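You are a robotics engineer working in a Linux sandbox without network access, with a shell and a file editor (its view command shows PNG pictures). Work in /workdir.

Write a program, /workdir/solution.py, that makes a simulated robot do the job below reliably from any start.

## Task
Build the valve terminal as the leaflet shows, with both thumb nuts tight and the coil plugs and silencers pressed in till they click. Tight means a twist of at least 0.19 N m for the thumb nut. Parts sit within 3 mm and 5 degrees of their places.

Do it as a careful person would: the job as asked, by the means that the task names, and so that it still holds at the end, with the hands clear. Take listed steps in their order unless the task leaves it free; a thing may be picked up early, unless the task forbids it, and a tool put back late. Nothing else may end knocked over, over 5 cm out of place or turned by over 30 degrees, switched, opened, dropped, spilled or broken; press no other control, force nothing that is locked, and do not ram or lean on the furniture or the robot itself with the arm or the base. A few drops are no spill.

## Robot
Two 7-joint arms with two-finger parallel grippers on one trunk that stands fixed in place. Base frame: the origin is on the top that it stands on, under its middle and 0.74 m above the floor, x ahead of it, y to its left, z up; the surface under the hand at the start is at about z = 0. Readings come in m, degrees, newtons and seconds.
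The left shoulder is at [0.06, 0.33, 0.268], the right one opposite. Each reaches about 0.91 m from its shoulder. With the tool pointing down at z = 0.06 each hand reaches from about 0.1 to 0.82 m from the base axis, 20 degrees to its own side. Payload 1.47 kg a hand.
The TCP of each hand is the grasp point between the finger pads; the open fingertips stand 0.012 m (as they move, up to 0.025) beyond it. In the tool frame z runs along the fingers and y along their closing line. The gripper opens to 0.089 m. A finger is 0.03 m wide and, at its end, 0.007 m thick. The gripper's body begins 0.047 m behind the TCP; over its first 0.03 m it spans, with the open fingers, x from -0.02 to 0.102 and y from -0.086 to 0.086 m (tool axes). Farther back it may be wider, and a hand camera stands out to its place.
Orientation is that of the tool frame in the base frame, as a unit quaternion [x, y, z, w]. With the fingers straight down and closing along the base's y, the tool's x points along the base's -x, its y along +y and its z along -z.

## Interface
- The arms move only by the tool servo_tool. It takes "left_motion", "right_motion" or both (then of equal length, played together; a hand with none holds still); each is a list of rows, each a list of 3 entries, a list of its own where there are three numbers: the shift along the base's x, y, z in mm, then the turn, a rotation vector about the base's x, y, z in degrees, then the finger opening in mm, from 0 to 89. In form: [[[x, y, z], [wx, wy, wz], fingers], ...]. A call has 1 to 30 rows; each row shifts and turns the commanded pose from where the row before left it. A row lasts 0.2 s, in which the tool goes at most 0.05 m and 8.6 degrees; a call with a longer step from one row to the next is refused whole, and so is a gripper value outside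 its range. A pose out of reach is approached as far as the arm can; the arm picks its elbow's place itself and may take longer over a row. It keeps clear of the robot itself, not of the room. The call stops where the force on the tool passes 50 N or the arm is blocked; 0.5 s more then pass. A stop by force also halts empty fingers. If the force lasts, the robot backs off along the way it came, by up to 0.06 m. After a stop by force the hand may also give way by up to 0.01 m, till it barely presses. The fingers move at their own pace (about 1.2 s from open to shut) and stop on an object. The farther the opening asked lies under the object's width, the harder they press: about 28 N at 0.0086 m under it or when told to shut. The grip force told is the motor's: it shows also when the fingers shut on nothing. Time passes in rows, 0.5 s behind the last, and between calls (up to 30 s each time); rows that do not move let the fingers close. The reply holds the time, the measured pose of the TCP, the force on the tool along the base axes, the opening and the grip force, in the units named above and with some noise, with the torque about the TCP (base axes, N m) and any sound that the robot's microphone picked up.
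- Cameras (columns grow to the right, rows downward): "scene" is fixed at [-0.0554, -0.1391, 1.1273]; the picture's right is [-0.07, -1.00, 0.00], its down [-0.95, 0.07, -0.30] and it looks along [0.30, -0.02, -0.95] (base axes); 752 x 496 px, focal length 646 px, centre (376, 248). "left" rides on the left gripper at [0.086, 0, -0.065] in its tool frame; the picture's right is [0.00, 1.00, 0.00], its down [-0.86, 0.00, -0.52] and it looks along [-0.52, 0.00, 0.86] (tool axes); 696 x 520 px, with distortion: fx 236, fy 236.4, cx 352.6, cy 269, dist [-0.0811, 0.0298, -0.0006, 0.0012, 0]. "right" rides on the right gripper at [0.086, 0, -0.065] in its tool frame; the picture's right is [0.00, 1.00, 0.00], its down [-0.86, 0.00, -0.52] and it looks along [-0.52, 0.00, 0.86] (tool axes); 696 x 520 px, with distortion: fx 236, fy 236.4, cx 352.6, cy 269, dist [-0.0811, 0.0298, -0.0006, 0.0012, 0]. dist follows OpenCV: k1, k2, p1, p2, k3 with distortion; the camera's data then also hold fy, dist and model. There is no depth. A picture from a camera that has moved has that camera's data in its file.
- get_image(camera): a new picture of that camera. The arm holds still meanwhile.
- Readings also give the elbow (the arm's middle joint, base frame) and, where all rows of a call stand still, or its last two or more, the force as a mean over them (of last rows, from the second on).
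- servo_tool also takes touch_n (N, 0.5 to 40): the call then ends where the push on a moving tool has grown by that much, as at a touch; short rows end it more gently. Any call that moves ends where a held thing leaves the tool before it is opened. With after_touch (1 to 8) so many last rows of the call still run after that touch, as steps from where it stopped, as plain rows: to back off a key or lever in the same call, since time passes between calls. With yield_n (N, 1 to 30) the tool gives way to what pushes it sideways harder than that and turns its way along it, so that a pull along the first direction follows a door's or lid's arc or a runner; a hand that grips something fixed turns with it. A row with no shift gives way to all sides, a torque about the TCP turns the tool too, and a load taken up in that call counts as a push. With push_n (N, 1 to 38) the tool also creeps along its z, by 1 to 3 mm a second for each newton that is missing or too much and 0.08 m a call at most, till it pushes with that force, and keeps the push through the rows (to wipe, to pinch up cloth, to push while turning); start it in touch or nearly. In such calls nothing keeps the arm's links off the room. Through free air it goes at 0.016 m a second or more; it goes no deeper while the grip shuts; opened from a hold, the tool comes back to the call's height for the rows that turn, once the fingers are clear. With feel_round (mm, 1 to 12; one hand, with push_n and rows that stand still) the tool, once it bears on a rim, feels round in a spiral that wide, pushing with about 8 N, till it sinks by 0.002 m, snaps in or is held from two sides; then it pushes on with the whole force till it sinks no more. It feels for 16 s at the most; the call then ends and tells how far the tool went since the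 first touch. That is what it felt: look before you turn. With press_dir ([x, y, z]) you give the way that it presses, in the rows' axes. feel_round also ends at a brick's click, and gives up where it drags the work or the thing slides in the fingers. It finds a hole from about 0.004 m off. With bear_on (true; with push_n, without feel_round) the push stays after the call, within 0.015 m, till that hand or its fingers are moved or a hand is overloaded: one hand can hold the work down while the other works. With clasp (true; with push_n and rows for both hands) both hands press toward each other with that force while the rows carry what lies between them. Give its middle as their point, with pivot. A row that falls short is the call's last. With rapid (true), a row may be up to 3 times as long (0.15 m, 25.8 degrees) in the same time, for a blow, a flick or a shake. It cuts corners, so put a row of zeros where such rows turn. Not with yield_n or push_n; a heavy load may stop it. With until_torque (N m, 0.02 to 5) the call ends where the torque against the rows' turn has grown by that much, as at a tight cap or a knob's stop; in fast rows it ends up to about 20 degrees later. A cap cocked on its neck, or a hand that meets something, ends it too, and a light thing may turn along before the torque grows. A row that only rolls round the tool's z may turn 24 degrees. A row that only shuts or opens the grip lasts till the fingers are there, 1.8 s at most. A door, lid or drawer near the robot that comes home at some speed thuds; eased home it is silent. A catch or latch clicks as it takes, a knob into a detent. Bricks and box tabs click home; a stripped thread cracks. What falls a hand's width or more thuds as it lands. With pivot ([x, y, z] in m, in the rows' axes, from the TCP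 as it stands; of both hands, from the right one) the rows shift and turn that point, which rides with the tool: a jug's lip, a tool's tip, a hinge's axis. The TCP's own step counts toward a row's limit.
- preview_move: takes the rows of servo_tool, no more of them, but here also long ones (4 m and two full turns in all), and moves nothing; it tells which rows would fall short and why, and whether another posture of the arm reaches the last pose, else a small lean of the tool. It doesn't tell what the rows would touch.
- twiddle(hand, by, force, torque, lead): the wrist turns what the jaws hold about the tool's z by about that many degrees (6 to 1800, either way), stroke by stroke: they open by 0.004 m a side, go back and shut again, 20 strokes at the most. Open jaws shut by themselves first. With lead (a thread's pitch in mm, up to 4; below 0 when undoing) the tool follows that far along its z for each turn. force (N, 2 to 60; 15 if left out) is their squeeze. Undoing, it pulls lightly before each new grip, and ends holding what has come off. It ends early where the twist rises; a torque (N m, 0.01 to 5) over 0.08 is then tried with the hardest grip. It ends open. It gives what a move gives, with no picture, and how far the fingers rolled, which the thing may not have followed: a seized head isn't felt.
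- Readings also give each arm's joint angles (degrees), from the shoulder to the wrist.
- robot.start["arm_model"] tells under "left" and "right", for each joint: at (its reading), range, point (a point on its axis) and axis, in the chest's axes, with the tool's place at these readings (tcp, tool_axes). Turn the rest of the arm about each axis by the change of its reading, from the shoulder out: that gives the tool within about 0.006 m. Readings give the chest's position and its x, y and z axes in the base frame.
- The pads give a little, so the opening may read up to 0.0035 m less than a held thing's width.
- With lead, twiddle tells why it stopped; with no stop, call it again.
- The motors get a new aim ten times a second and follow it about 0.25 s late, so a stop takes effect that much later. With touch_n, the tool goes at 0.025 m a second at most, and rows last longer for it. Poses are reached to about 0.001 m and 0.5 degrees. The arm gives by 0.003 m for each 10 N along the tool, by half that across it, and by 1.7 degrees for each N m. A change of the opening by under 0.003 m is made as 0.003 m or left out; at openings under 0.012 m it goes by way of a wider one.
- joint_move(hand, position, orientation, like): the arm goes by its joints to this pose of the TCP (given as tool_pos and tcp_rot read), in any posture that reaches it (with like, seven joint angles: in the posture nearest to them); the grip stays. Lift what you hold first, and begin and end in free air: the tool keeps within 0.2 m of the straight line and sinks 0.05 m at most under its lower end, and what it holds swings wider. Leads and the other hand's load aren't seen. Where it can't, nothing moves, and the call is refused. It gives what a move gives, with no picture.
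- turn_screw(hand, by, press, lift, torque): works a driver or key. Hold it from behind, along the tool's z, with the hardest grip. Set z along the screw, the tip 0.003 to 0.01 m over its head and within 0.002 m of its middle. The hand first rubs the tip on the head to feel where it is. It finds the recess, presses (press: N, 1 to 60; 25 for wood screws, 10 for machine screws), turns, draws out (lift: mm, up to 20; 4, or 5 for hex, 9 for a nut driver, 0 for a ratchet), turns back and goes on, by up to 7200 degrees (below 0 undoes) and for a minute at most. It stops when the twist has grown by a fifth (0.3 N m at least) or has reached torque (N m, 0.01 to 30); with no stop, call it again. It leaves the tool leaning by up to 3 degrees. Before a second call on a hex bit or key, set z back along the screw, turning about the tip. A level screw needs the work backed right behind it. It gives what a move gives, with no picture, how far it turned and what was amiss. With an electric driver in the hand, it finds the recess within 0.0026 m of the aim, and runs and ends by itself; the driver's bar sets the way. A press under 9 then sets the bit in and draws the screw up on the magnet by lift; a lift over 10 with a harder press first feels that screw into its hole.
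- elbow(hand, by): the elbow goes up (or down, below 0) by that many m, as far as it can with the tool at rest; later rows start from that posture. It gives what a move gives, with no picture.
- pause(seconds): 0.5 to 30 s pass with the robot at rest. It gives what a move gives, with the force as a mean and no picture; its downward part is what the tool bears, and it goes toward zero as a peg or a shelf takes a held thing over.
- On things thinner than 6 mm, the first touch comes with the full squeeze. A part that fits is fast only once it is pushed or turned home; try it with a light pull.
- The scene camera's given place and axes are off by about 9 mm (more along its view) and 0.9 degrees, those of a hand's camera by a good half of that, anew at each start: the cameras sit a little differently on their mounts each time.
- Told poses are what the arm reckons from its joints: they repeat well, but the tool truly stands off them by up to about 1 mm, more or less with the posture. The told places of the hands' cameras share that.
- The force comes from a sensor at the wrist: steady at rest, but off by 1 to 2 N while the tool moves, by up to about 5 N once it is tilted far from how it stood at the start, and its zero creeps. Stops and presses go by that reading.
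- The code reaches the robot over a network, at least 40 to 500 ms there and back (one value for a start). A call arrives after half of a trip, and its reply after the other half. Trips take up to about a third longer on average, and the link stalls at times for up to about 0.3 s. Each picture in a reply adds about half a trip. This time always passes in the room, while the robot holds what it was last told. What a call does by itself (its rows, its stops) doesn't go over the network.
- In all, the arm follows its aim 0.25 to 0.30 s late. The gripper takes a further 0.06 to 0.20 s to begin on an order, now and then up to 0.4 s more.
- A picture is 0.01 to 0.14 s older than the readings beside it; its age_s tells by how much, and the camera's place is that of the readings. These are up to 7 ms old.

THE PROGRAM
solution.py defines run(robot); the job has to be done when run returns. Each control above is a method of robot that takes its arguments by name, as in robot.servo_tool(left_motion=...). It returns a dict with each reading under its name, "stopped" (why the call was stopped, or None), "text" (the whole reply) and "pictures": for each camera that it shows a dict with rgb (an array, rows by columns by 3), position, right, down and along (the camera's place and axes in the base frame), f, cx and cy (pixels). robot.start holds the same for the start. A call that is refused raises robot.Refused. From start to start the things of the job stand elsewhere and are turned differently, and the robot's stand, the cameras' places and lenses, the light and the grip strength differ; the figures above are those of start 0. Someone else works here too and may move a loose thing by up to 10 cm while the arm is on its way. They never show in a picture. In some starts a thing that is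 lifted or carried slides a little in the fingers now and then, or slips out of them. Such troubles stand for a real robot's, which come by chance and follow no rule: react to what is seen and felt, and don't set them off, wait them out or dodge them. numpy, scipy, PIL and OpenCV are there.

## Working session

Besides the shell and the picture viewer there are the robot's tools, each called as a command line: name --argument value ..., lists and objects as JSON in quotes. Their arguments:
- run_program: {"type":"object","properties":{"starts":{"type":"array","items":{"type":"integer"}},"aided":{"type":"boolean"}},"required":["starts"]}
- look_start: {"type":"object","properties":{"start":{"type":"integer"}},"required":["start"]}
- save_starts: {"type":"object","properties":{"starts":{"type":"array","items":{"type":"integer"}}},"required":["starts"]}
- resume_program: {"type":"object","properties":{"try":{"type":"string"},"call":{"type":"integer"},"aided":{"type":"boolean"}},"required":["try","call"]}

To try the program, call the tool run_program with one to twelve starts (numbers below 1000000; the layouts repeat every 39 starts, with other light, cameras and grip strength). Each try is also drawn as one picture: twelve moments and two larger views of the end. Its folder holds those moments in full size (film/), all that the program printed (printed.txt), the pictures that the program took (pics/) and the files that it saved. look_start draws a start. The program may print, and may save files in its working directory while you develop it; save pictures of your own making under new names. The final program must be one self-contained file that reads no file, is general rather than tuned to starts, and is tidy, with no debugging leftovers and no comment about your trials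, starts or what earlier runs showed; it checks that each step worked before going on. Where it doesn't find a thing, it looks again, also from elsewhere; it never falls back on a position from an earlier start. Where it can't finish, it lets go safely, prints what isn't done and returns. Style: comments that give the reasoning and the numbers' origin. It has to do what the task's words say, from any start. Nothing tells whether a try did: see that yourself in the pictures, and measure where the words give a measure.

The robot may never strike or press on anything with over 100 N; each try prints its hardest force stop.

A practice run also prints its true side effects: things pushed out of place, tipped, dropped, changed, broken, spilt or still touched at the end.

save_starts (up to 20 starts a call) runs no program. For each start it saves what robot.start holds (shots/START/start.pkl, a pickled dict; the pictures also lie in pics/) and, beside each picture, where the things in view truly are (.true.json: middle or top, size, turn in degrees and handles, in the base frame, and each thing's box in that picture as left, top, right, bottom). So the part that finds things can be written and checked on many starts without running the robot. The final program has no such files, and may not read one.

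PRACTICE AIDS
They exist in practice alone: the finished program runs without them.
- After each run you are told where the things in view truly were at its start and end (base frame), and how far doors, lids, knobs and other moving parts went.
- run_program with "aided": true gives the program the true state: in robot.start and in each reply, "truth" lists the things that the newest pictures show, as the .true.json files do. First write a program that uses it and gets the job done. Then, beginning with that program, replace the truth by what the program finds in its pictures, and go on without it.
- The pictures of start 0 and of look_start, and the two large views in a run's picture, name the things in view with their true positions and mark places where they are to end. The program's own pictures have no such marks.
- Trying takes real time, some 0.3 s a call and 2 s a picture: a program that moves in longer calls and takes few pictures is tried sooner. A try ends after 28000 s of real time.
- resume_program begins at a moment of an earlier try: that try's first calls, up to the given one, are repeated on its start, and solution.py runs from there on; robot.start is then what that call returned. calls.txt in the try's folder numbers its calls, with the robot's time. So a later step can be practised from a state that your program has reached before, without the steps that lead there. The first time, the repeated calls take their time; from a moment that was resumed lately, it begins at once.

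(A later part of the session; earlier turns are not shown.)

```bash
cd /workdir; cat src/50_motion.py src/55_grasps.py
```

```text
# ---------------------------------------------------------------- moving an arm

FLOOR = 70.0  # hands travel above the tallest loose part (59), since parts may have been moved unseen
HOP = np.array([40, 30, 40, 35, 50, 45, 100])  # the longest joint move, joint by joint: a short one needs no detour
STRAIGHT_WRIST = 16.0  # bent less than this, a tool pose hardly tells one posture from another
PARKING = np.array([-80.0, -25, 0, 112, 0, 93, 0])  # folded and swung out to its own side, the hand 400 high
MARGIN = 10.0  # kept from all that is known while travelling


class Space:
    """The room that one arm has while the other stands still."""

    def __init__(self, arm, other, others_joints, solids):
        self.chain = arm.chain
        body = [(np.eye(4), solid) for solid in TRUNK + other.chain.column + other.solids(others_joints)]
        column = [(np.eye(4), solid) for solid in arm.chain.column]
        self.room, self.column, self.body = Obstacles(solids + body), Obstacles(column), Obstacles(body + column)

    def for_hand(self, tools, spheres, floor=0.0):
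        """The clearance of spheres that ride on the tool, for a stack of its poses."""
        placed = carry(tools, spheres)
        height = (placed[..., 2] - placed[..., 3]).min(-1) - floor
        return np.minimum(np.minimum(self.room.clearance(placed), self.column.clearance(placed)), height)

    def for_links(self, joints):
        """The clearance of the arm itself, also from its own hand, for a stack of postures."""
        links, hand = self.chain.arm_spheres(joints), carry(self.chain.tool_poses(joints), HAND_HULL)
        own = length(links[:, :5, None, :3] - hand[:, None, :, :3]) - links[:, :5, None, 3] - hand[:, None, :, 3]
        return np.min([self.room.clearance(links), self.column.clearance(links[:, 5:]) + 35, own.min((1, 2)),
                       (links[..., 2] - links[..., 3]).min(-1) - FLOOR / 2], 0)

    def for_travel(self, joints, spheres):
        return np.minimum(self.for_hand(self.chain.tool_poses(joints), spheres, FLOOR - MARGIN), self.for_links(joints))

    def way_up(self, tool, hand, load):
        """The nearest pose in free air that a straight move from this one gets to: plumb if it can, else slanting."""
        slants = [Z + 0.8 * turn(angle * Z)[:3, 0] for angle in range(0, 360, 45)]
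        for way in [Z] + sorted(slants, key=lambda slant: slant @ tool[:3, 2]):
            tools = np.array([shift(*(rise * way)) @ tool for rise in range(0, 130, 5)])
            both = np.vstack([hand, load])
            passable = np.minimum.accumulate(self.for_hand(tools, hand if way is Z else both)) > 0.4
            free = passable & (self.for_hand(tools, both, FLOOR - MARGIN) > MARGIN + 2)
            if free.any():
                return tools[free.argmax()]
        return None

    def route(self, start, goal, spheres, barred):
        """Postures to pass by straight joint moves: the shortest way through a net whose edges are checked on demand."""
        ends = np.array([start, goal])
        lifted = [self.chain.solve(raised(self.chain.tool_poses(ends), height), ends, 12)[0] for height in (50, 110, 200)]
        upright = [[swing, shoulder, 0, elbow, 0, 180 - shoulder - elbow, roll] for swing in range(-150, 151, 25)
                   for shoulder, elbow in ((-35, 130), (-35, 105), (-15, 112), (-10, 85), (10, 95))
                   for roll in np.linspace(start[6], goal[6], 3)]
        vias = np.vstack(lifted + [upright, np.clip((start + goal) / 2 + SCATTER, self.chain.low + 8, self.chain.high - 8)])
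        bend = np.max(np.outer(np.sign(ends[:, 5]), vias[:, 5]), 0)  # the wrist flips only if the ends differ in it
        vias = vias[(self.chain.slack(vias) > 3) & (bend > STRAIGHT_WRIST)]
        nodes = np.vstack([ends, vias[self.for_travel(vias, spheres) > MARGIN]])
        # The big joints sweep the most room; each stop on the way costs as much as 25 degrees of them.
        cost = length((nodes[:, None] - nodes) * (1, 1, 0.8, 0.8, 0.5, 0.5, 0.25)) + 25
        margins = np.append(np.minimum(self.for_travel(ends, spheres) - 1.5, MARGIN), [MARGIN] * (len(nodes) - 2))
        proven = set()
        for _ in range(400):
            before = dijkstra(cost, indices=1, return_predecessors=True)[1]
            if before[0] < 0:
                break
            path = [0]
            while path[-1] != 1:
                path.append(before[path[-1]])
            for a, b in zip(path, path[1:]):
                if (a, b) not in proven:
                    if tuple(nodes[b].round()) in barred or not self._passes(nodes[a], nodes[b], spheres, margins[[a, b]].min()):
                        cost[a, b] = cost[b, a] = np.inf
                        break
                    proven.add((a, b))
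            else:
                return nodes[path[1:]]
        raise Setback("no free way for the arm")

    def _passes(self, start, goal, spheres, margin):
        joints = np.linspace(start, goal, int(np.abs(goal - start).max() / 2.5) + 3)
        tips = self.chain.tool_poses(joints)[:, :3, 3]
        # joint_move would take a way of its own if the tool strayed by 200 or sank by 50.
        if length(tips - np.linspace(tips[0], tips[-1], len(tips))).max() > 150 or tips[:, 2].min() < tips[[0, -1], 2].min() - 35:
            return False
        return all(self.for_travel(some, spheres).min() > margin for some in (joints[len(joints) // 8::5], joints))


SCATTER = np.random.default_rng(0).normal(0, 35, (120, 7))  # detours round the middle of a joint move


class Arm:
    """One arm with its gripper and camera: what it last reported, and its plain moves."""

    def __init__(self, rig, side):
        self.rig, self.side, self.readings = rig, side, {}
        start = rig.robot.start
        self.chain = Chain(start["arm_model"][side], frame(*start["chest axes"], 1000 * np.array(start["chest position"])))
        self.note(start)
        self.camera = Camera(start["pictures"][side], self.tool)
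        self.aim, self.asked = self.tool, WIDEST  # rows go on from what was commanded, not from what was reached
        self.load = np.zeros((0, 4))
        self.parking = PARKING

    def note(self, reply):
        """Takes in a reply's readings; a picture's reply has none."""
        self.readings.update(reply)
        joints, position, quaternion, self.force, self.torque, width = (
            np.array(self.readings[f"{self.side}_{name}"], float)
            for name in ("joint angles", "tool_pos", "tcp_rot", "ft_force", "wrist_torque", "grip_width"))
        self.joints, self.opening, self.tool = joints, 1000 * float(width), shift(*(1000 * position))
        self.tool[:3, :3] = Rotation.from_quat(quaternion).as_matrix()

    def solids(self, joints):
        """Rods round the arm and its hand in a posture, with the 40 mm that the robot keeps between its arms."""
        hand = carry(self.chain.tool_poses(joints[None])[0], HAND_HULL)
        spheres = np.vstack([self.chain.arm_spheres(joints[None])[0], hand]) + (0, 0, 0, 40)
        x, y, z = self.chain.shoulder
        return [rod(x, y, 133, (z - 75, z + 75))] + [rod(x, y, r, (z - 0.8 * r, z + 0.8 * r)) for x, y, z, r in spheres]

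    def choose_parking(self, space):
        """Swings the folded arm, in thought, from where it is towards its parking for as long as the room allows."""
        postures = np.linspace(np.r_[self.joints[0], PARKING[1:]], PARKING, 20)
        room = np.minimum.accumulate(space.for_travel(postures, hand_spheres(WIDEST)).clip(None, 25))
        self.parking = postures[room >= room[0]][-1]

    def cover(self, grown):
        """The hand's solids that its own camera sees, in the tool frame."""
        solids = [solid for solid, _ in finger_solids(self.opening)] + [box((-26, 26), (-90, 90), (-100, -40))]
        return [solid._replace(half=solid.half + grown) for solid in solids]

    def view_of(self, reply):
        return View(self.camera, reply["pictures"][self.side], self.opening)

    def look(self):
        return self.view_of(self.rig.call("get_image", camera=self.side))

    def servo(self, goal=None, pace=25.0, rest=0, **options):
        """Moves the tool in a straight line by rows of pace mm, then rests for some rows; tells why it stopped early."""
        goal = self.aim if goal is None else goal
        step = difference(self.aim, goal)
        count = int(np.ceil(max(length(step[:3]) / pace, length(step[3:]) / 6, not rest)))
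        rows = [[(step[:3] / count).tolist(), (step[3:] / count).tolist(), self.asked] for _ in range(count)]
        rows += [[[0, 0, 0], [0, 0, 0], self.asked]] * rest
        for first in range(0, len(rows), 30):
            stopped = self.rig.call("servo_tool", **{self.side + "_motion": rows[first:first + 30]}, **options)["stopped"]
            if stopped:
                break
        miss = difference(self.tool, goal)
        fell_short = length(miss[:3]) > 12 or length(miss[3:]) > 4
        self.aim = self.tool if stopped or fell_short or "push_n" in options or "yield_n" in options else goal
        return stopped or ("out of reach" if fell_short and "push_n" not in options else None)

    def grip(self, opening):
        self.asked = float(np.clip(opening, 0, WIDEST))
        self.servo()

    def travel(self, joints, space):
        """Goes to a posture by joint moves; a move that the robot refuses is planned round."""
        spheres = np.vstack([hand_spheres(self.opening), self.load])
        barred = set()
        for _ in range(8):
            try:
                start = self.joints
                for via in space.route(start, joints, spheres, barred):
                    hops = np.linspace(start, via, int(np.ceil((np.abs(via - start) / HOP).max())) + 1)[1:-1]
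                    for hop in [*hops[np.abs(hops[:, 5]) > STRAIGHT_WRIST], via]:
                        if not self._jump(hop):
                            raise Setback("the arm was stopped on its way")
                    start = via
                return
            except self.rig.robot.Refused:
                barred.add(tuple(via.round()))
        raise Setback("the robot refuses the way")

    def _jump(self, joints):
        goal = self.chain.tool_poses(joints[None])[0]
        reply = self.rig.call("joint_move", hand=self.side, position=(goal[:3, 3] / 1000).tolist(), like=joints.tolist(),
                              orientation=Rotation.from_matrix(goal[:3, :3]).as_quat().tolist())
        self.aim = self.tool if reply["stopped"] else goal
        return not reply["stopped"]

    def reach(self, targets, space, slack=8.0):
        """For each way to bend the wrist, the best posture (with its cost) from which the tool passes through the targets."""
        joints = self.chain.postures(targets[0])
        first, cost = joints, np.zeros(len(joints))
        for target in targets:
            if len(joints):
                joints, arrived = self.chain.solve(target, joints, 8)
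                room, spare = space.for_links(joints), self.chain.slack(joints)
                # The servo moves the elbow a little on its own, so postures with room to spare are better.
                cramp = np.maximum(0, 30 - spare) + np.maximum(0, 35 - room) + np.maximum(0, 30 - np.abs(joints[:, 5]))
                cost = cost + cramp / len(targets)
                good = arrived & (spare > slack) & (room > MARGIN) & (np.abs(joints[:, 5]) > STRAIGHT_WRIST)
                first, joints, cost = first[good], joints[good], cost[good]
        if not len(joints):
            return {}
        # The servo favours an upright elbow; a wrist bent backwards or rolled far takes a wide swing to get to.
        cost = cost + 0.25 * np.abs(self.chain.elbow_lean(first)) + 0.01 * length(first - self.joints)
        cost = cost + 15 * (first[:, 5] < 0) + 0.1 * np.maximum(0, np.abs(first[:, [2, 4]]) - 60).sum(1)
        return {np.sign(first[k, 5]): (first[k], cost[k]) for k in np.argsort(-cost)}


class Rig:
    """The robot with both arms."""

    def __init__(self, robot):
        self.robot = robot
        self.arms = [Arm(self, "left"), Arm(self, "right")]
        self.heard = ""

    def call(self, control, **arguments):
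        reply = getattr(self.robot, control)(**arguments)
        for arm in self.arms:
            arm.note(reply)
        self.heard += str(reply.get("heard") or "")
        return reply

    def other(self, arm):
        return self.arms[arm is self.arms[0]]
# ---------------------------------------------------------------- how the parts can be held and how they lie

Grasp = namedtuple("Grasp", "tool width cost")  # the tool's pose in the part's frame
TIP_GAP = 1.8  # left between a fingertip and what the part rests on


def pinch(tip, way, closing, width, costs=(0, 0)):
    """The two grasps whose fingertips point this way and end at tip: the camera may be on either side."""
    way = unit(np.asarray(way, float))
    return [Grasp(frame(np.cross(y, way), y, way, tip - way * tip_reach(width)), width, cost)
            for y, cost in zip((closing, -closing), costs)]


def slanted(corner, slant, width, cost):
    """A grasp for a part that lies on its -y side and is to stand up, the fingers slant degrees from upright at first.

    The fingertips' lowest corner then is at this (y, z) of the part. The camera has to be on the upper side.
    """
    sine, cosine = np.sin(np.radians(slant)), np.cos(np.radians(slant))
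    tip = np.r_[0, corner] + FINGER_HALF * np.array([0, sine, -cosine])
    return [grasp for grasp in pinch(tip, (0, -cosine, -sine), X, width, (cost, cost)) if grasp.tool[1, 0] > 0]


def all_round(solid, closing_axes):
    """Grasps of a solid from twelve sides; the slanting ones can turn it from one face on to the next."""
    grasps = []
    for k, angle in itertools.product(closing_axes, np.radians(np.arange(0, 360, 30))):
        i, j = np.eye(3)[[(k + 1) % 3, (k + 2) % 3]]
        way, across = np.cos(angle) * i + np.sin(angle) * j, np.cos(angle) * j - np.sin(angle) * i
        # The fingertips' corners stay short of the faces that they point at.
        deepest = np.minimum(solid.half - TIP_GAP - FINGER_HALF * np.abs(across), 8)
        tip = solid.centre + np.sign(way) * (np.abs(way) > 0.1) * deepest
        grasps += pinch(tip, way, np.eye(3)[k], 2 * solid.half[k], [10 + 8 * abs(np.sin(2 * angle)) + solid.half[k] / 4] * 2)
    return grasps


class Kind:
    """A sort of part: its shape, the turns that leave it alike, the ways it can lie, and its grasps."""

    def __init__(self, shape, turns, rests, fitting, turning):
        self.shape, self.name, self.fitting, self.grasps = shape, shape.name, fitting, fitting + turning
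        self.twins = np.array([shift(*shape.middle) @ turn(vector) @ shift(*-shape.middle) for vector in turns])
        self.spheres = np.vstack([spheres_in(solid, 7) for solid in shape.solids if solid.half.min() > 1])
        # Each rest has the part's middle over the origin; the first is how it is laid out.
        tipped = [turn(vector) @ shift(*-shape.middle) for vector in rests]
        self.rests = [raised(pose, -apply(pose, shape.edge_points)[:, 2].min()) for pose in tipped]

    def can_hold(self, grasp, rest):
        """Whether the hand keeps off the table with this grasp on a part that lies so."""
        placed = carry(rest @ self.twins @ grasp.tool, hand_spheres(grasp.width))
        return (placed[..., 2] - placed[..., 3]).min(-1).max() > 0.4

    def turns_needed(self):
        """For each rest, how often a part has to be put down on another side before it can be fitted."""
        holds = np.array([[self.can_hold(grasp, rest) for grasp in self.grasps] for rest in self.rests])
        needed = np.where(holds[:, :len(self.fitting)].any(1), 0, 9)
        for _ in self.rests:
            needed = np.minimum(needed, np.where(holds @ holds.T, needed + 1, 9).min(1))
        return needed


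def valve_kind(shape):
    # Between fitted neighbours the gap is 14 wide: the fingers' thin ends go between the bodies, ahead of the coils.
    fitting = pinch((0, -11, 16), -Z, X, 22, (12, 0))
    return Kind(shape, [0 * Z], [0 * Z, 90 * Y, -90 * Y, -90 * X, 90 * X, 143 * X], fitting, all_round(shape.solids[0], (0, 1)))


QUARTERS = [90 * k * Z for k in range(4)]
ROUND = [15 * k * Z for k in range(24)]
WHITE, BLUE = valve_kind(WHITE_VALVE), valve_kind(BLUE_VALVE)
BLANK = Kind(BLOCK, [0 * Z, 180 * Z], [0 * Z, 90 * Y], pinch((0, -11, 16), -Z, X, 22, (12, 0)), all_round(BLOCK.solids[0], (0, 1)))
# Behind the fitted bar only station 4 has no coil, so that is where a finger has room.
CLAMP = Kind(BAR, [0 * Z, 180 * Z], [0 * Z], pinch((STATIONS[3], 0, TIP_GAP), -Z, Y, 14, (6, 0)),
             [grasp for x in (-60, -20, 0, 20, 60) for grasp in pinch((x, 0, TIP_GAP), -Z, Y, 14, [10 + abs(x) / 4] * 2)])
THUMB = Kind(NUT, ROUND, [0 * Z, 90 * X], pinch((0, 0, 3), -Z, Y, 24.6)[:1], all_round(NUT.solids[0], (0,)))
COIL_PLUG = Kind(PLUG, QUARTERS, [90 * X, 0 * Z, 180 * X],
                 slanted((TIP_GAP - 9, 17), 55, 18, 0) + slanted((TIP_GAP - 9, 21), 45, 18, 3)
                 + pinch((0, 0, 6), -Z, X, 18)[:1], all_round(PLUG.solids[0], (0,)))
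MUFFLER = Kind(SILENCER, ROUND, [93 * X, 180 * X],
               slanted((TIP_GAP - 7.7, 33), 55, 15, 0) + slanted((TIP_GAP - 7.7, 37), 45, 15, 3),
               all_round(SILENCER.solids[2], (0,)))
STAND = Kind(HOLDER, [0 * Z, 180 * Z], [0 * Z], [], [])
```

```bash
cd /workdir; cat src/60_plans.py src/65_manifold.py src/70_lookout.py
```

```text
# ---------------------------------------------------------------- planning a part's way

# How an arm gets at a part: the part's pose as the grasp takes it, the opening of the fingers,
# the tool's pose in free air from which it comes down, and the arm's posture up there.
Access = namedtuple("Access", "pose opening hover joints cost")
Move = namedtuple("Move", "arm grasp pick place fits")


class Thing:
    def __init__(self, kind, pose):
        self.kind, self.pose, self.fitted = kind, pose, False
        self.barred = []  # arms and tool poses that turned out not to work

    @property
    def middle(self):
        return apply(self.pose, self.kind.shape.middle)


class Bench:
    """What is known to stand on the table, and the ways to move a part among it."""

    def __init__(self, rig):
        self.rig, self.things = rig, []
        self.manifold = None
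        self.fixtures = []  # posed solids besides the manifold: the leaflet, the wall and the side tables

    def solids(self, without=None):
        shapes = [(thing.pose, thing.kind.shape) for thing in self.things if thing is not without]
        shapes += [(self.manifold, MANIFOLD)] if self.manifold is not None else []
        return self.fixtures + [(pose, solid) for pose, shape in shapes for solid in shape.solids]

    def space(self, arm, without=None, parked=False):
        other = self.rig.other(arm)
        return Space(arm, other, other.parking if parked else other.joints, self.solids(without))

    def park(self, arm):
        if np.abs(arm.joints - arm.parking).max() > 15:
            arm.travel(arm.parking, self.space(arm))

    def send(self, arm, joints, without=None):
        """Takes an arm to a posture, with the other one out of its way."""
        self.park(self.rig.other(arm))
        arm.travel(joints, self.space(arm, without))

    @staticmethod
    def access(arm, space, thing, grasp, pose, gaps, tries=3):
        """The cheapest way for an arm to get a grasp on to a part in this pose, for each way to bend the wrist.

        The gaps are what the fingers may stand open on each side of the part, the wider ones preferred.
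        """
        poses = pose @ thing.kind.twins
        tools, options = poses @ grasp.tool, []
        usable = space.for_hand(tools, hand_spheres(grasp.width)) > 0.4
        for side, tool in thing.barred:
            usable &= (side != arm.side) | (length(difference(np.broadcast_to(tool, tools.shape), tools)) > 20)
        rows = np.flatnonzero(usable)
        for gap in gaps:
            if len(rows):
                spheres = hand_spheres(grasp.width + 2 * gap)
                way = np.array([raised(tools[rows], height) for height in (0, 6, 14, LIFT)])
                room = space.for_hand(way, spheres, -np.inf).min(0)
                cost = 2 * (gaps[0] - gap) + 2 * np.maximum(0, 7 - room)
                cost += np.maximum(0, 22 - space.body.clearance(carry(way, spheres)).min(0))
                options += [(c, row, grasp.width + 2 * gap) for c, row, r in zip(cost, rows, room) if r > 0.4]
                rows = rows[room < 4]
        # Worth trying first are the poses that lean the hand towards its shoulder and keep its roll joint free.
        outward = unit((tools[:, :3, 3] - arm.chain.shoulder) * (1, 1, 0))
        awkward = -10 * (outward * tools[:, :3, 2]).sum(1) + 20 * np.maximum(0, -(outward * tools[:, :3, 0]).sum(1) - 0.75)
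        load, best = carry(inverse(grasp.tool), thing.kind.spheres), {}
        for cost, row, opening in sorted(options, key=lambda option: option[0] + awkward[option[1]])[:tries]:
            above = raised(tools[row], LIFT)
            hover = space.way_up(above, hand_spheres(opening), load)
            postures = {} if hover is None else arm.reach([hover, above, tools[row]], space)
            for bend, (joints, cramp) in postures.items():
                if bend not in best or cost + cramp < best[bend].cost:
                    best[bend] = Access(poses[row], opening, hover, joints, cost + cramp)
        return best

    def plan(self, thing, goal, staging=True):
        """The next move for a part: straight to its goal if one grasp does that, else to a place from where one does."""
        kind = thing.kind
        spaces = {arm: self.space(arm, thing, parked=True) for arm in self.rig.arms}

        @functools.cache
        def fitting(arm, index):
            return self.access(arm, spaces[arm], thing, kind.fitting[index], goal, RELEASE_GAPS)

        def direct(pose):
            moves = []
            for arm, (index, grasp) in itertools.product(spaces, enumerate(kind.fitting)):
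                for bend, pick in self.access(arm, spaces[arm], thing, grasp, pose, PICK_GAPS).items():
                    if bend in fitting(arm, index):  # the robot does not flip its wrist with a load
                        moves.append(Move(arm, grasp, pick, fitting(arm, index)[bend], True))
            return min(moves, key=move_cost, default=None)

        best = direct(thing.pose)
        if not staging or (best and move_cost(best) < AWKWARD):
            return best
        picks = sorted(((arm, grasp, pick) for arm in spaces for grasp in kind.grasps
                        for pick in self.access(arm, spaces[arm], thing, grasp, thing.pose, PICK_GAPS, tries=2).values()),
                       key=lambda pick: pick[1].cost + pick[2].cost)
        options = [(kind.turns_needed[r], order, rest) for order, (_, grasp, _) in enumerate(picks)
                   for r, rest in enumerate(kind.rests) if kind.can_hold(grasp, rest)]
        spots, fallback = self.free_spots(thing), None
        for turns, order, rest in sorted(options, key=lambda option: option[:2])[:6]:
            arm, grasp, pick = picks[order]
            for spot, yaw in itertools.product(spots, (0, 180, 45, 225, 90, 270, 135, 315)):
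                pose = shift(*spot) @ turn((heading(self.manifold) + yaw) * Z) @ rest
                place = self.access(arm, spaces[arm], thing, grasp, pose, PICK_GAPS, tries=2).get(np.sign(pick.joints[5]))
                if place and place.cost < AWKWARD / 2:
                    move, onward = Move(arm, grasp, pick, place, False), turns or direct(pose)
                    if turns or (onward and move_cost(onward) < AWKWARD):
                        return best if best and move_cost(best) < move_cost(move) + AWKWARD / 2 else move
                    fallback = fallback or (onward and move)
        return best or fallback

    def free_spots(self, thing, count=5):
        """Open places on the table to put a part down, at an easy reach and not far from where it is."""
        grid = apply(self.manifold, np.array(list(itertools.product(range(-440, 441, 20), range(-260, 121, 20), [0]))))
        radius = length(thing.kind.shape.bounds.half[:2])
        body = [(np.eye(4), solid) for arm in self.rig.arms for solid in TRUNK + arm.chain.column]
        probes = np.column_stack([grid + 10 * Z, np.full(len(grid), radius)])[:, None]
        room = Obstacles(self.solids(thing) + body).clearance(probes, 90)
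        reaches = np.array([length((grid - arm.chain.shoulder)[:, :2]) for arm in self.rig.arms])
        cost = 0.1 * length(grid - thing.middle) - room + 0.4 * np.maximum(0, np.abs(reaches - 480) - 110).sum(0)
        cost[(room < 15) | (length(grid - thing.middle) < 30)] = np.inf
        spots = []
        while len(spots) < count and np.isfinite(cost.min()):
            spots.append(grid[cost.argmin()])
            cost[length(grid - spots[-1]) < 90] = np.inf
        return spots


def move_cost(move):
    return move.grasp.cost + move.pick.cost + move.place.cost + 0.02 * length(move.pick.joints - move.place.joints)


AWKWARD = 56.0  # a move that costs more is cramped enough to prefer putting the part down on the way
LIFT = 25.0  # the last stretch down to a part, and the first one up, is always plumb
PICK_GAPS, RELEASE_GAPS = (10, 6, 3.5), (3, 2)
# ---------------------------------------------------------------- finding the manifold and measuring the cameras

def spot_manifold(view, yaws):
    """The manifold's rough pose by its five dark gaskets, sought in the picture redrawn from above; None if they don't show."""
    cell, half, centre = 3.0, 190, 330 * X  # the stations then lie 12 cells apart
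    steps = np.arange(-half, half + 1) * cell
    pixels = view.pixels(np.stack([*np.meshgrid(steps, steps), np.full((len(steps),) * 2, DECK)], -1) + centre)
    top = view.sample(np.log(view.rgb.mean(2) + 5), pixels)

    def best(yaws, scales):
        found = []
        for yaw, scale in itertools.product(yaws, scales):
            spin = cv2.getRotationMatrix2D((half, half), yaw, 1 / scale)
            turned = cv2.warpAffine(top, spin, top.shape, borderMode=cv2.BORDER_REPLICATE)
            gasket, deck = cv2.blur(turned, (7, 17)), cv2.blur(turned, (5, 17))
            sides = np.array([np.roll(deck, at + side, 1) - np.roll(gasket, at, 1) for at in range(-24, 25, 12) for side in (-6, 6)])
            _, contrast, _, middle = cv2.minMaxLoc(np.minimum(sides.mean(0), sides.min(0) + 0.3))
            found.append((contrast, yaw, scale, middle))
        return max(found)

    # A camera that sits up to 20 mm off its told place shows the pattern up to a tenth larger or smaller.
    rough = best(yaws, (0.95, 1.05))[1]
    contrast, yaw, scale, middle = best(rough + np.arange(-3.0, 4), np.arange(0.89, 1.12, 0.02))
    if contrast < 0.55:  # the gaskets are darker than the deck by 0.7 to 1 in log brightness
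        return None
    pose = shift(*centre) @ turn(yaw * Z) @ shift(*((np.array(middle) - half) * cell * scale))
    return shift(*((view.eye - apply(pose, DECK * Z)) * (1 - 1 / scale))) @ pose


def right_way_round(view, pose):
    """The gaskets look the same from both sides; the blue ports are at the back."""
    def blueness(candidate):
        rims = [(x + 6 * np.cos(a), y + 6 * np.sin(a), PORT_TOP) for x, y in PORTS for a in range(6)]
        pixels = view.pixels(apply(candidate, rims))
        rgb = view.sample(view.rgb, pixels[None])[0] + 5
        return (np.log(rgb[:, 2] / rgb[:, 0]).clip(0) * view.shows(pixels)).sum()

    return max((pose, pose @ turn(180 * Z)), key=blueness)


# One picture's measure of the manifold: the pose in the camera's frame, and the information on it in base axes.
Sighting = namedtuple("Sighting", "view seen information")


def sight_manifold(view, cover, known):
    """Measures the manifold in one picture; a known pose, if there is one, narrows the search for its heading."""
    pose = spot_manifold(view, np.arange(-180.0, 0, 4) if known is None else [heading(known)])
    if pose is None:
        return None
    pose = right_way_round(view, pose) if known is None else pose
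    # The gaskets alone come first: the many parallel edges round the deck are easily taken for each other.
    prior = stiffness((20, 20, 20, 0.7, 0.7, 5))
    pose = fit_pose(GASKETS, pose, [(view, cover)], prior, (4, 3, 3, 2, 2))
    pose = fit_pose(MANIFOLD, pose, [(view, cover)], prior, (2.5, 2.5, 2, 2, 1.5, 1.5))
    match = match_edges(view, MANIFOLD, pose, cover, 1.5)
    if (match.weights * (np.abs(match.misses) < 0.6)).sum() < max(200, 0.5 * len(match.misses)):
        return None
    information = normal_equations(match, pose[:3, 3], 1.5)[0] + 1e-3 * np.eye(6)
    # The arm truly stands up to 1 mm off its told pose, which no number of edge points averages out.
    doubt = np.linalg.inv(information) + np.diag(np.square([0.5, 0.5, 0.5, 0.2, 0.2, 0.1]))
    # Glare widens bright faces by a fraction of a pixel, which shows as an error in range: 0.5 mm at 250, 3 at 600.
    sight_line = pose[:3, 3] - view.eye
    doubt[:3, :3] += np.outer(sight_line, sight_line) * (8e-6 * length(sight_line)) ** 2
    return Sighting(view, inverse(view.pose) @ pose, np.linalg.inv(doubt))


def calibrate(cameras, sightings):
    """Sets the cameras' mounts so that all sightings show one manifold that stands on the table, and gives its pose."""
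    first = sightings[0].view.pose @ sightings[0].seen
    weights = [np.linalg.cholesky(sighting.information).T for sighting in sightings]

    def settle(values):
        for camera, step in zip(cameras, values[3:].reshape(-1, 6)):
            camera.mount = moved(camera.told_mount, step)
        return shift(first[0, 3] + values[0], first[1, 3] + values[1]) @ turn((heading(first) + values[2]) * Z)

    def misses(values):
        pose = settle(values)
        rows = [weight @ difference(pose, s.view.pose @ s.seen) for s, weight in zip(sightings, weights)]
        softened = [row / (1 + (length(row) / 6) ** 2) ** 0.25 for row in rows]  # one bad fit must not spoil the rest
        return np.concatenate(softened + [values[3:] / np.tile([10, 10, 10, 0.7, 0.7, 0.7], len(cameras))])

    return settle(least_squares(misses, np.zeros(3 + 6 * len(cameras))).x)
# ---------------------------------------------------------------- looking about

Viewpoint = namedtuple("Viewpoint", "cost arm joints tool")


class Lookout:
    """Takes the pictures, and keeps what the bench knows in step with them."""

    def __init__(self, bench):
        self.bench, self.rig = bench, bench.rig
        self.sightings, self.sheets = [], []

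    def viewpoints(self, arm, point, height, ahead):
        """From all round, the postures with the fingers down that have a point this far below and ahead of the camera."""
        space, mount = self.bench.space(arm, parked=True), arm.camera.told_mount
        place = shift(-ahead, 0, height) @ DOWN @ shift(*-mount[:3, 3])
        tools = np.array([shift(*point) @ turn(yaw * Z) @ place for yaw in range(0, 360, 30)])
        found = []
        for tool in tools[space.for_hand(tools, hand_spheres(WIDEST), FLOOR - MARGIN) > MARGIN + 2]:
            eye = (tool @ mount)[:3, 3]
            if not any(solids.hide(eye, point[None])[0] for solids in (space.room, space.column)):
                found += [Viewpoint(cost, arm, joints, tool) for joints, cost in arm.reach([tool], space).values()]
        return found

    def sight(self, arm, view):
        """Measures the manifold in a picture and adjusts it, and the cameras, to all measures so far."""
        cover = Obstacles((view.tool, solid) for solid in arm.cover(12))
        sighting = sight_manifold(view, cover, self.bench.manifold)
        if sighting:
            self.sightings.append(sighting)
            self.bench.manifold = calibrate([each.camera for each in self.rig.arms], self.sightings)

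    def begin(self):
        """Finds the manifold, and has each camera see it from three more sides to learn where that camera really sits."""
        bench, views = self.bench, []
        for arm in self.rig.arms:
            views.append((arm, arm.view_of(self.rig.robot.start)))
            self.sight(*views[-1])
        bench.fixtures = [(bench.manifold, solid) for solid in SURROUNDINGS]
        bench.fixtures += [(bench.manifold @ pose, solid) for pose, solid in LEAFLET_ZONE]
        for arm in self.rig.arms:
            arm.choose_parking(bench.space(arm, parked=True))
        for arm in self.rig.arms[::-1]:
            options = [option for x in (-45, 45) for option in self.viewpoints(arm, apply(bench.manifold, (x, 0, 45)), 210, 100)]
            for _ in range(6):
                if sum(sighting.view.camera is arm.camera for sighting in self.sightings) > 3:
                    break
                taken = np.array([view.tool for each, view in views if each is arm])

                def sameness(option):
                    steps = difference(taken, np.broadcast_to(option.tool, taken.shape))
                    return option.cost - (0.1 * length(steps[:, :2]).clip(0, 150) + 0.6 * length(steps[:, 3:]).clip(0, 70)).min()

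                bench.send(arm, min(options, key=sameness).joints)
                views.append((arm, arm.look()))
                self.sight(*views[-1])
        return views

    # ------------------------------------------------ reading a picture

    def evidence(self, arm, view, things):
        """A view set against the fixed scene, the robot, and these things."""
        bench, other = self.bench, self.rig.other(arm)
        posed = [(bench.manifold, solid) for solid in [TABLE] + MANIFOLD.solids] + self.sheets
        posed += [(view.tool, solid) for solid in arm.cover(2.5)]
        posed += [(np.eye(4), solid) for solid in TRUNK + arm.chain.column + other.chain.column]
        return Evidence(view, posed + [(thing.pose, solid) for thing in things for solid in thing.kind.shape.solids])

    def find_leaflet(self, views):
        """Fits the leaflet's front sheet to where paper hides the table, and keeps the arms off its true place."""
        manifold, lean = self.bench.manifold, shift(y=-97) @ turn(-20 * X)
        evidences = [self.evidence(arm, view, []) for arm, view in views]
        guesses = np.array(list(itertools.product(range(-160, 161, 40), range(200, 341, 20), range(-18, 19, 9))), float)
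        best, area = climb(lambda values: sum(each.weigh(LEAFLET, manifold @ planar(values) @ lean)[0] for each in evidences),
                           guesses, 200, rounds=8)
        tent = manifold @ planar(best[None])[0]
        return tent, area

    def identify(self, evidence, patch, kinds, level):
        """The part of one of these kinds, lying on this level, that best explains a patch; None if none does."""
        view, chance, found = evidence.view, np.random.default_rng(0), []
        for kind in kinds:
            shape, radius = kind.shape, length(kind.shape.bounds.half)
            for order, rest in enumerate(raised(np.array(kind.rests), level)):
                # Each guess lays some point of the part, turned some way, on some pixel of the patch.
                guesses = np.column_stack([np.zeros((120, 2)), np.linspace(0, 360, 120)])
                points = (planar(guesses) @ rest @ np.c_[chance.choice(shape.face_points, 120), np.ones(120)][..., None])[:, :3, 0]
                rays = evidence.rays[chance.choice(patch, 120)]
                guesses[:, :2] = (view.eye + rays * (points - view.eye)[:, 2:] / rays[:, 2:] - points)[:, :2]
                best, area = climb(lambda values: evidence.weigh(shape, planar(values) @ rest)[0], guesses, radius, flips=True)
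                found.append((area * (0.95 if order else 1), Thing(kind, planar(best[None])[0] @ rest)))
        found.sort(key=lambda each: -each[0])
        cover, best = Obstacles(evidence.posed[1:]), None
        for area, thing in found[:3]:
            if area > 0.75 * found[0][0] > 0:
                self.refine(evidence, cover, thing, stiffness((3, 3, 0.01, 0.01, 0.01, 8)))
                thing.merit = area * (0.5 + thing.support)
                if best is None or thing.merit > best.merit:
                    best = thing
        return best

    @staticmethod
    def refine(evidence, cover, thing, prior):
        """Fits a thing to the edges, and notes how well the picture bears it out."""
        view, shape = evidence.view, thing.kind.shape
        scale = view.camera.focal[0] / length(thing.middle - view.eye)  # pixels per mm
        thing.pose = fit_pose(shape, thing.pose, [(view, cover)], prior, np.geomspace(max(2, 2.2 * scale), 1.5, 5))
        match = match_edges(view, shape, thing.pose, cover, 2)
        explained, judged, whole = (float(area[0]) for area in evidence.weigh(shape, thing.pose[None]))
        thing.support = (match.weights * (np.abs(match.misses) < 0.6 + 0.4 * scale)).sum() / max(len(match.misses), 1)
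        thing.fit, thing.share = explained / max(judged, 1), judged / whole
        thing.sharpness = scale * thing.share ** 2
```

```bash
cd /workdir; cat dev/devlib.py dev/core.py dev/col1.py dev/truthfit.py dev/t16.py dev/mech2.py dev/show.py build.py lg.sh
```

```text
import pickle, os, time
np.set_printoptions(suppress=True, precision=2, linewidth=200)
LOG = open('log.txt', 'w')
def log(*a): print(*a, file=LOG, flush=True)
SKIP = ('left_', 'right_', 'chest', 't:', 'left joints', 'right joints')
_call = Rig.call
def _logged(self, control, **a):
    try: r = _call(self, control, **a)
    except self.robot.Refused as e:
        log('   REFUSED', control, e, np.round(a.get('like', 0))); raise
    self.n = getattr(self, 'n', 0) + 1; self.last = r
    ex = [l for l in r['text'].split('\n') if l and not l.startswith(SKIP)]
    keys = {k: v for k, v in r.items() if not k.startswith(SKIP) and k not in ('text', 'pictures', 'truth', 't', 'stopped')}
    side = a.get('hand') or a.get('camera') or ('left' if 'left_motion' in a else 'right')
    arm = self.arms[side == 'right']
    opts = {k: v for k, v in a.items() if not k.endswith('_motion') and k not in ('position', 'orientation', 'like', 'hand', 'camera')}
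    extra = ''
    if control == 'joint_move': extra = 'dq %.1f' % np.abs(arm.joints - a['like']).max()
    if control == 'get_image':
        ex = []
        if self.n < 7: log(list(r))
    log('  #%d %.0fs %s %s' % (self.n, self.arms[0].readings['t'], control[:5], side[0]), opts or '', arm.tool[:3, 3].round(1), 'F', arm.force, 'T', arm.torque, 'w %.1f' % arm.opening, 'q', arm.joints.round().astype(int), r.get('stopped') or '', ex or '', keys or '', extra)
    return r
Rig.call = _logged
def pic(rig, side, name):
    r = rig.call('get_image', camera=side)
    pickle.dump(dict(P=r['pictures'][side], truth=r.get('truth'), state={k: v for k, v in rig.arms[0].readings.items() if k not in ('pictures', 'truth', 'text', 'arm_model')}), open(name + '.pkl', 'wb'))
    return r
def resumed(robot, s):
    if robot.start['t'] > 0:
        d = pickle.load(open(f'/workdir/shots/{s}/start.pkl', 'rb'))
        now = dict(robot.start); robot.start = d
        rig = Rig(robot)
        for a in rig.arms: a.note(now); a.aim = a.tool; a.asked = min(89, a.opening + 0.2)
        return rig
    return Rig(robot)
def grasp_pose(tip, way, closing, width):
    way = unit(np.array(way, float)); y = np.array(closing, float)
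    return frame(np.cross(y, way), y, way, np.array(tip, float) - way * tip_reach(width))
def lying(c, yaw, mid):
    return shift(*c) @ turn([0, 0, yaw]) @ turn([0, 90, 0]) @ shift(z=-mid)
def truth_things(truth, whites):
    out = []; fixtures = []
    for t in truth:
        c = 1000 * np.array(t['centre']); n = t['name']; yaw = t['yaw']
        if n == 'solenoid valve':
            k = WHITE if any(length(c[:2] - w) < 15 for w in whites) else BLUE
        else: k = {'blanking block': BLANK, 'clamp bar': CLAMP, 'thumb nut': THUMB, 'coil plug': COIL_PLUG, 'silencer': MUFFLER}.get(n)
        if k is None:
            P = shift(c[0], c[1], 0) @ turn(yaw * Z)
            if n == 'leaflet': fixtures += [(P @ turn(a * Z) @ shift(0, -97, 0) @ turn(-20 * X), box((-210, 210), (0, 60), (0, 282))) for a in (0, 180)]
            if n == 'silencer holder': fixtures += [(P, HOLDER.solids[0])]
            continue
        out.append(Thing(k, shift(c[0], c[1], 0) @ turn((yaw + (90 if k in (COIL_PLUG, MUFFLER) else 0)) * Z) @ k.rests[0]))
    return out, fixtures
def places(M):
    P = [(k, shift(STATIONS[s], 0, DECK)) for k, s in ((WHITE, 0), (BLUE, 1), (WHITE, 2), (BLUE, 4), (BLANK, 3))]
    P += [(CLAMP, shift(0, STUDS[0][1], DECK + 30))] + [(THUMB, shift(x, y, DECK + 40)) for x, y in STUDS]
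    P += [(COIL_PLUG, shift(STATIONS[s], COIL_Y, DECK + COIL_TOP + 0.2)) for s in (0, 1, 2, 4)] + [(MUFFLER, shift(x, y, PORT_TOP - 12)) for x, y in PORTS]
    return [(k, M @ p) for k, p in P]
import sys,glob,pickle,json,time,os
sys.path.insert(0,'/workdir/dev'); sys.path.insert(0,'/workdir')
for _f in sorted(glob.glob('/workdir/src/*.py')): exec(compile(open(_f).read(),_f,'exec'))
from mont import mont
np.set_printoptions(suppress=True,precision=2,linewidth=200)
def load(f): return pickle.load(open(f,'rb'))
def tool_of(st,h):
    T=shift(*(1000*np.array(st[h+'_tool_pos']))); T[:3,:3]=Rotation.from_quat(st[h+'_tcp_rot']).as_matrix(); return T
def start_view(s,h):
    d=load(f'/workdir/shots/{s}/start.pkl'); T=tool_of(d,h); c=Camera(d['pictures'][h],T)
    return View(c,d['pictures'][h],1000*d[h+'_grip_width'])
def file_view(f,cam,h):
    d=load(f); return View(cam,d['P'],1000*d['state'][h+'_grip_width'])
NOTHING=Obstacles([])
def overlay(view,items,scale=1,around=None,size=None,cover=NOTHING,gamma=0.8):
    im=(255*(np.clip(view.rgb[:,:,::-1],0,255)/255)**gamma).astype(np.uint8); o=np.zeros(2)
    if around is not None:
        c=view.pixels(np.array([around]))[0]; o=np.round(c-np.array(size)/2)
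        im=cv2.warpAffine(im,np.array([[1,0,-o[0]],[0,1,-o[1]]],float),tuple(size))
    im=cv2.resize(im,None,fx=scale,fy=scale,interpolation=cv2.INTER_CUBIC)
    for shape,pose in items:
        p=apply(pose,shape.outline(apply(inverse(pose),view.eye))[0])
        if len(p)==0: continue
        p=p[~cover.hide(view.eye,p-2*unit(p-view.eye),0.6)]
        if len(p)==0: continue
        for u in (view.pixels(p)-o+0.5)*scale-0.5:
            if np.abs(u).max()<1e4: cv2.circle(im,tuple(np.round(u).astype(int)),0 if scale<2 else 1,(0,255,0),-1)
    return cv2.rotate(im,cv2.ROTATE_180)
def label(im,t): cv2.putText(im,t,(4,14),0,0.45,(0,255,255),1); return im
def truth_pose(t):
    n=t['name']; c=1000*np.array(t['centre'])
    return c,t['yaw'],t['tilt']
class Fake:
    def __init__(self,start): self.start=start
    class Refused(Exception): pass
def load_run(d):
    """rig, bench (calibrated) and a list of (name, arm, view, data) for a logged run"""
    rig=Rig(Fake(load(d+'/start.pkl'))); b=Bench(rig); b.manifold,mounts=load(d+'/cal.pkl')
    for a,m in zip(rig.arms,mounts): a.camera.mount=m
    out=[]
    for f in sorted(glob.glob(d+'/[0-9][0-9][0-9]_*.pkl')):
        D=load(f); n=os.path.basename(f)[:-4]; a=rig.arms[n[4]=='r']; out.append((n,a,D))
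    return rig,b,out
def enter(rig,a,D):
    for arm in rig.arms: arm.note(D['state'])
    return a.view_of({'pictures':{a.side:D['P']}})
_look = Arm.look
def _saved(self):
    rig = self.rig; rig.np = getattr(rig, 'np', 0) + 1
    r = pic(rig, self.side, '%03d_%s' % (rig.np, self.side[0]))
    for u in r.get('truth') or []: TRUTH[u['name'], tuple(u['centre'])] = u
    return self.view_of(r)
Arm.look = _saved
TRUTH = {}
def run(robot):
    rig = Rig(robot); b = Bench(rig); lo = Lookout(b); t0 = time.time()
    pickle.dump(robot.start, open('start.pkl', 'wb'))
    for u in robot.start['truth']: TRUTH[u['name'], tuple(u['centre'])] = u
    lo.begin(); M = b.manifold
    log('M', M[:3, 3], heading(M), [difference(a.camera.told_mount, a.camera.mount) for a in rig.arms])
    for s in lo.sightings: log(difference(M, s.view.pose @ s.seen))
    pickle.dump((M, [a.camera.mount for a in rig.arms]), open('cal.pkl', 'wb'))
    b.things, fx = truth_things(list(TRUTH.values()), []); b.fixtures = b.fixtures[:3] + fx
    jobs = [(apply(M, (x, y, 5)), 260, 60) for x in (-380, 0, 380) for y in (-200, 80)]
    seen = set()
    for t in b.things:
        if t.kind not in seen: seen.add(t.kind); jobs.append((t.middle + 35 * Z, 130, 86))
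    todo = []
    for p, h, a in jobs:
        o = [v for arm in rig.arms for v in lo.viewpoints(arm, p, h, a)]
        if o: todo.append(min(o, key=lambda v: v.cost))
        else: log('NO VIEW', p)
    for v in sorted(todo, key=lambda v: (v.arm.side, v.joints[0])):
        try: b.send(v.arm, v.joints); v.arm.look()
        except Setback as e: log('SETBACK', e)
    pickle.dump(TRUTH, open('truth.pkl', 'wb'))
    print('real', time.time() - t0, 'sim', rig.arms[0].readings['t'])
from core import *
exec(open('dev/devlib.py').read().split("def lying")[1].join(["def lying",""]))
def hand(v,a,g=3): return [(v.tool,s) for s in a.cover(g)]
def true_things(d,b,views):
    """things from the truth, with colours of valves and headings of silencers settled by the pictures"""
    T=list(load(d+'/truth.pkl').values()); out=[]
    for u in T:
        th,fx=truth_things([u],[])
        if u['name']=='silencer holder': th=[Thing(STAND,shift(1000*u['centre'][0],1000*u['centre'][1],0)@turn(u['yaw']*Z))]
        if not th: continue
        t=th[0]
        def at(p):
            c=[v.sample(v.rgb,v.pixels(p[None])[None])[0,0] for v,a in views if v.shows(v.pixels(p[None]))[0] and length(v.eye-p)<450 and not Obstacles(hand(v,a)).hide(v.eye,p[None])[0]]
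            return np.median(np.log(np.array(c)+5),0) if c else np.zeros(3)
        if t.kind is BLUE:
            c=at(apply(t.pose,(0,-10,29)))
            if max(c[2]-c[0],*(np.diff(at(apply(t.pose,q))[::2])[0] for q in ((0,-18,30),(0,0,15))))<0.15: t.kind=WHITE
        if t.kind is MUFFLER:
            c=1000*np.array(u['centre']); c[2]=0
            def red(y):
                P=shift(*c)@turn(y*Z)@MUFFLER.rests[0]; a=at(apply(P,(0,3,45))); return a[0]-a[2]
            ys=np.arange(0,360,10.); r=np.array([red(y) for y in ys]); r=np.maximum(r-np.median(r),0)**3
            y=np.degrees(np.angle((r*np.exp(1j*np.radians(ys))).sum())); t.pose=shift(*c)@turn(y*Z)@MUFFLER.rests[0]
        out.append(t)
    for t in out:
        sights=[(v,Obstacles(hand(v,a)+[(o.pose,s) for o in out if o is not t for s in o.kind.shape.solids]+[(b.manifold,s) for s in MANIFOLD.solids])) for v,a in views if length(v.eye-t.middle)<380]
        p0=t.pose; t.pose=fit_pose(t.kind.shape,t.pose,sights,stiffness((1,1,.01,.01,.01,10 if t.kind is MUFFLER else 1)),(2,1.5,1.5))
        t.off=difference(p0@shift(*t.kind.shape.middle),t.pose@shift(*t.kind.shape.middle))
    return out,[u for u in T if u['name']=='leaflet']
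KN={k.name:k for k in (WHITE,BLUE,BLANK,CLAMP,THUMB,COIL_PLUG,MUFFLER,STAND)}
if __name__=='__main__':
    for d in sorted(glob.glob('runs/'+sys.argv[1]+'*')):
        rig,b,pics=load_run(d); views=[(enter(rig,a,D),a) for n,a,D in pics]
        th,lf=true_things(d,b,views); O=np.array([t.off for t in th]); print(d,len(th),O.mean(0),O.std(0))
        pickle.dump(([(t.kind.name,t.pose) for t in th],lf),open(d+'/things.pkl','wb'))
from truthfit import *
for d in sorted(glob.glob('runs/020*')):
    rig,b,pics=load_run(d); th,lf=load(d+'/things.pkl'); lo=Lookout(b)
    views=[(a,a.view_of(rig.robot.start)) for a in rig.arms]+[(a,enter(rig,a,D)) for n,a,D in pics[:6]]
    t0=time.time(); tent,area=lo.find_leaflet(views); print(d,tent[:2,3],heading(tent).round(1),area.round(),lf[0]['centre'],lf[0]['yaw'],time.time()-t0, apply(inverse(b.manifold),tent[:3,3]))
    print([k for k,p in th if 'valve' in k])
for s in range(20):
    M=load('dev/man.pkl')[s,'left']
    for f in glob.glob(f'shots/{s}/pics/*.true.json'):
        L=[u for u in json.load(open(f))['things'] if u['name']=='leaflet']
        if L: print(s,apply(inverse(M),1000*np.array(L[0]['centre']))[:2].round(),round(L[0]['yaw']-heading(M)),end=' | '); break
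M = shift(300.0, 70.5, 0) @ turn([0, 0, -89.85])
def park(b, arm):
    if np.abs(arm.joints - arm.parking).max() > 12: arm.travel(arm.parking, b.space(arm))
def pickup(b, t, m, name):
    rig = b.rig; a = m.arm
    park(b, rig.other(a)); a.grip(m.pick.opening); a.travel(m.pick.joints, b.space(a)); r = pic(rig, a.side, name + '_hover')
    T = m.pick.pose @ m.grasp.tool
    a.servo(raised(T, LIFT)); a.servo(T, pace=5, touch_n=8, rest=1); pic(rig, a.side, name + '_low'); a.grip(0); pic(rig, a.side, name + '_shut')
    a.servo(raised(T, LIFT), pace=15); a.servo(m.pick.hover, pace=15); a.servo(rest=2); pic(rig, a.side, name + '_held')
    a.load = carry(inverse(m.grasp.tool), t.kind.spheres)
    return a.opening > m.grasp.width - 4
def truth_near(r, c, d=25): return [(u['name'], u['centre'], u['yaw'], u['tilt'], u['foot_top_z']) for u in r['truth'] if length(1000 * np.array(u['centre']) - c) < d]
def release(b, t, m, name):
    a = m.arm; a.grip(m.place.opening); a.load = np.zeros((0, 4)); a.servo(raised(a.aim, LIFT)); a.servo(raised(m.place.hover, 5)); r = pic(b.rig, a.side, name + '_after')
    t.pose = m.place.pose
    log('TRUTH', t.middle, truth_near(r, t.middle))
def setup(robot):
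    rig = resumed(robot, 1); b = Bench(rig); b.manifold = M
    truth = {}
    for f in ('scene', 'left', 'right'):
        for u in __import__('json').load(open(f'/workdir/shots/1/pics/000_{f}.true.json'))['things']: truth[tuple(u['centre'])] = u
    for u in truth.values():
        if u['centre'][0] == 0.377: u['yaw'] = -15
    b.things, b.fixtures = truth_things(list(truth.values()), [(395, 200), (256, 416)])
    return rig, b
def bring(b, k, g, name, which=0):
    rig = b.rig; t = [t for t in b.things if t.kind is k and not t.fitted][which]
    for i in range(5):
        m = b.plan(t, g); a = m.arm; nm = f'{name}_{i}'; log('PART', k.name, a.side, m.fits)
        ok = pickup(b, t, m, nm)
        if ok:
            try: a.travel(m.place.joints, b.space(a, t))
            except Setback: ok = False
        if not ok:
            a.load = np.zeros((0, 4)); a.grip(89); a.servo(raised(a.aim, 40)); r = pic(rig, a.side, nm + '_lost'); r2 = rig.call('get_image', camera='scene')
            now = truth_things([u for u in r['truth'] + r2['truth'] if u['name'][-5:] == k.name[-5:]], [])[0]
            now = [u for u in now if all(length((u.middle - o.middle)[:2]) > 8 for o in b.things if o is not t)]
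            log('LOST', [u.middle for u in now], truth_near(r2, t.middle, 150)); t.pose = now[0].pose; continue
        T = m.place.pose @ m.grasp.tool; pic(rig, a.side, nm + '_over')
        if m.fits: return t, m, T, nm
        a.servo(raised(T, 8), rest=1); a.servo(raised(T, -3), pace=2, touch_n=3); release(b, t, m, nm)
def run(robot):
    rig, b = setup(robot)
    for n, (k, g) in enumerate(places(M)[:6]):
        t, m, T, name = bring(b, k, g, f'p{n}'); a = m.arm
        a.servo(raised(T, 26 if k is CLAMP else 12), rest=1); pic(rig, a.side, name + '_near')
        a.servo(raised(T, -4), pace=2, touch_n=6); a.servo(rest=2)
        log('OFF final', (a.tool - T)[:3, 3], a.force, a.torque)
        if a.tool[2, 3] - T[2, 3] > 1.5:
            pic(rig, a.side, name + '_stuck')
            a.servo(rest=3, push_n=10, feel_round=4); log('felt', (a.tool - T)[:3, 3])
        pic(rig, a.side, name + '_seated'); release(b, t, m, name); t.fitted = True
import sys; sys.path.insert(0,'dev'); sys.path.insert(0,'.')
from und import *; from mont import mont
# show.py out cols scale crop(l,t,r,b or -) files...
out,cols,sc,crop=sys.argv[1],int(sys.argv[2]),float(sys.argv[3]),sys.argv[4]
ims=[]
for f in sys.argv[5:]:
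    im=bgr(load(f)['P']) if f.endswith('pkl') else cv2.imread(f)
    if crop!='-':
        l,t,r,b=map(int,crop.split(',')); im=im[t:b,l:r]
    im=cv2.resize(im,None,fx=sc,fy=sc,interpolation=cv2.INTER_CUBIC if sc>1 else cv2.INTER_AREA)
    if im.shape[1]!=752*sc and 'scene' not in f and 'film' not in f and not f.startswith('v/'): im=cv2.rotate(im,cv2.ROTATE_180)
    cv2.putText(im,f.split('/')[-1][:-4],(5,18),0,0.6,(0,255,255),1)
    ims.append(im)
cv2.imwrite('v/'+out+'.png',mont(ims,cols))
import sys,glob
parts=[open(f).read().rstrip('\n') for f in sorted(glob.glob('/workdir/src/*.py'))]+[open(f).read().rstrip('\n') for f in sys.argv[1:]]
open('/workdir/solution.py','w').write('\n\n\n'.join(parts)+'\n')
#!/bin/bash
for d in runs/$1*; do f=$d/log.txt; echo "== $d"
grep -vE "^  #" $f | cut -c1-${2:-200}; grep -E "left the|reach|sound|passed its|blocked" $f | cut -c1-300; done
```

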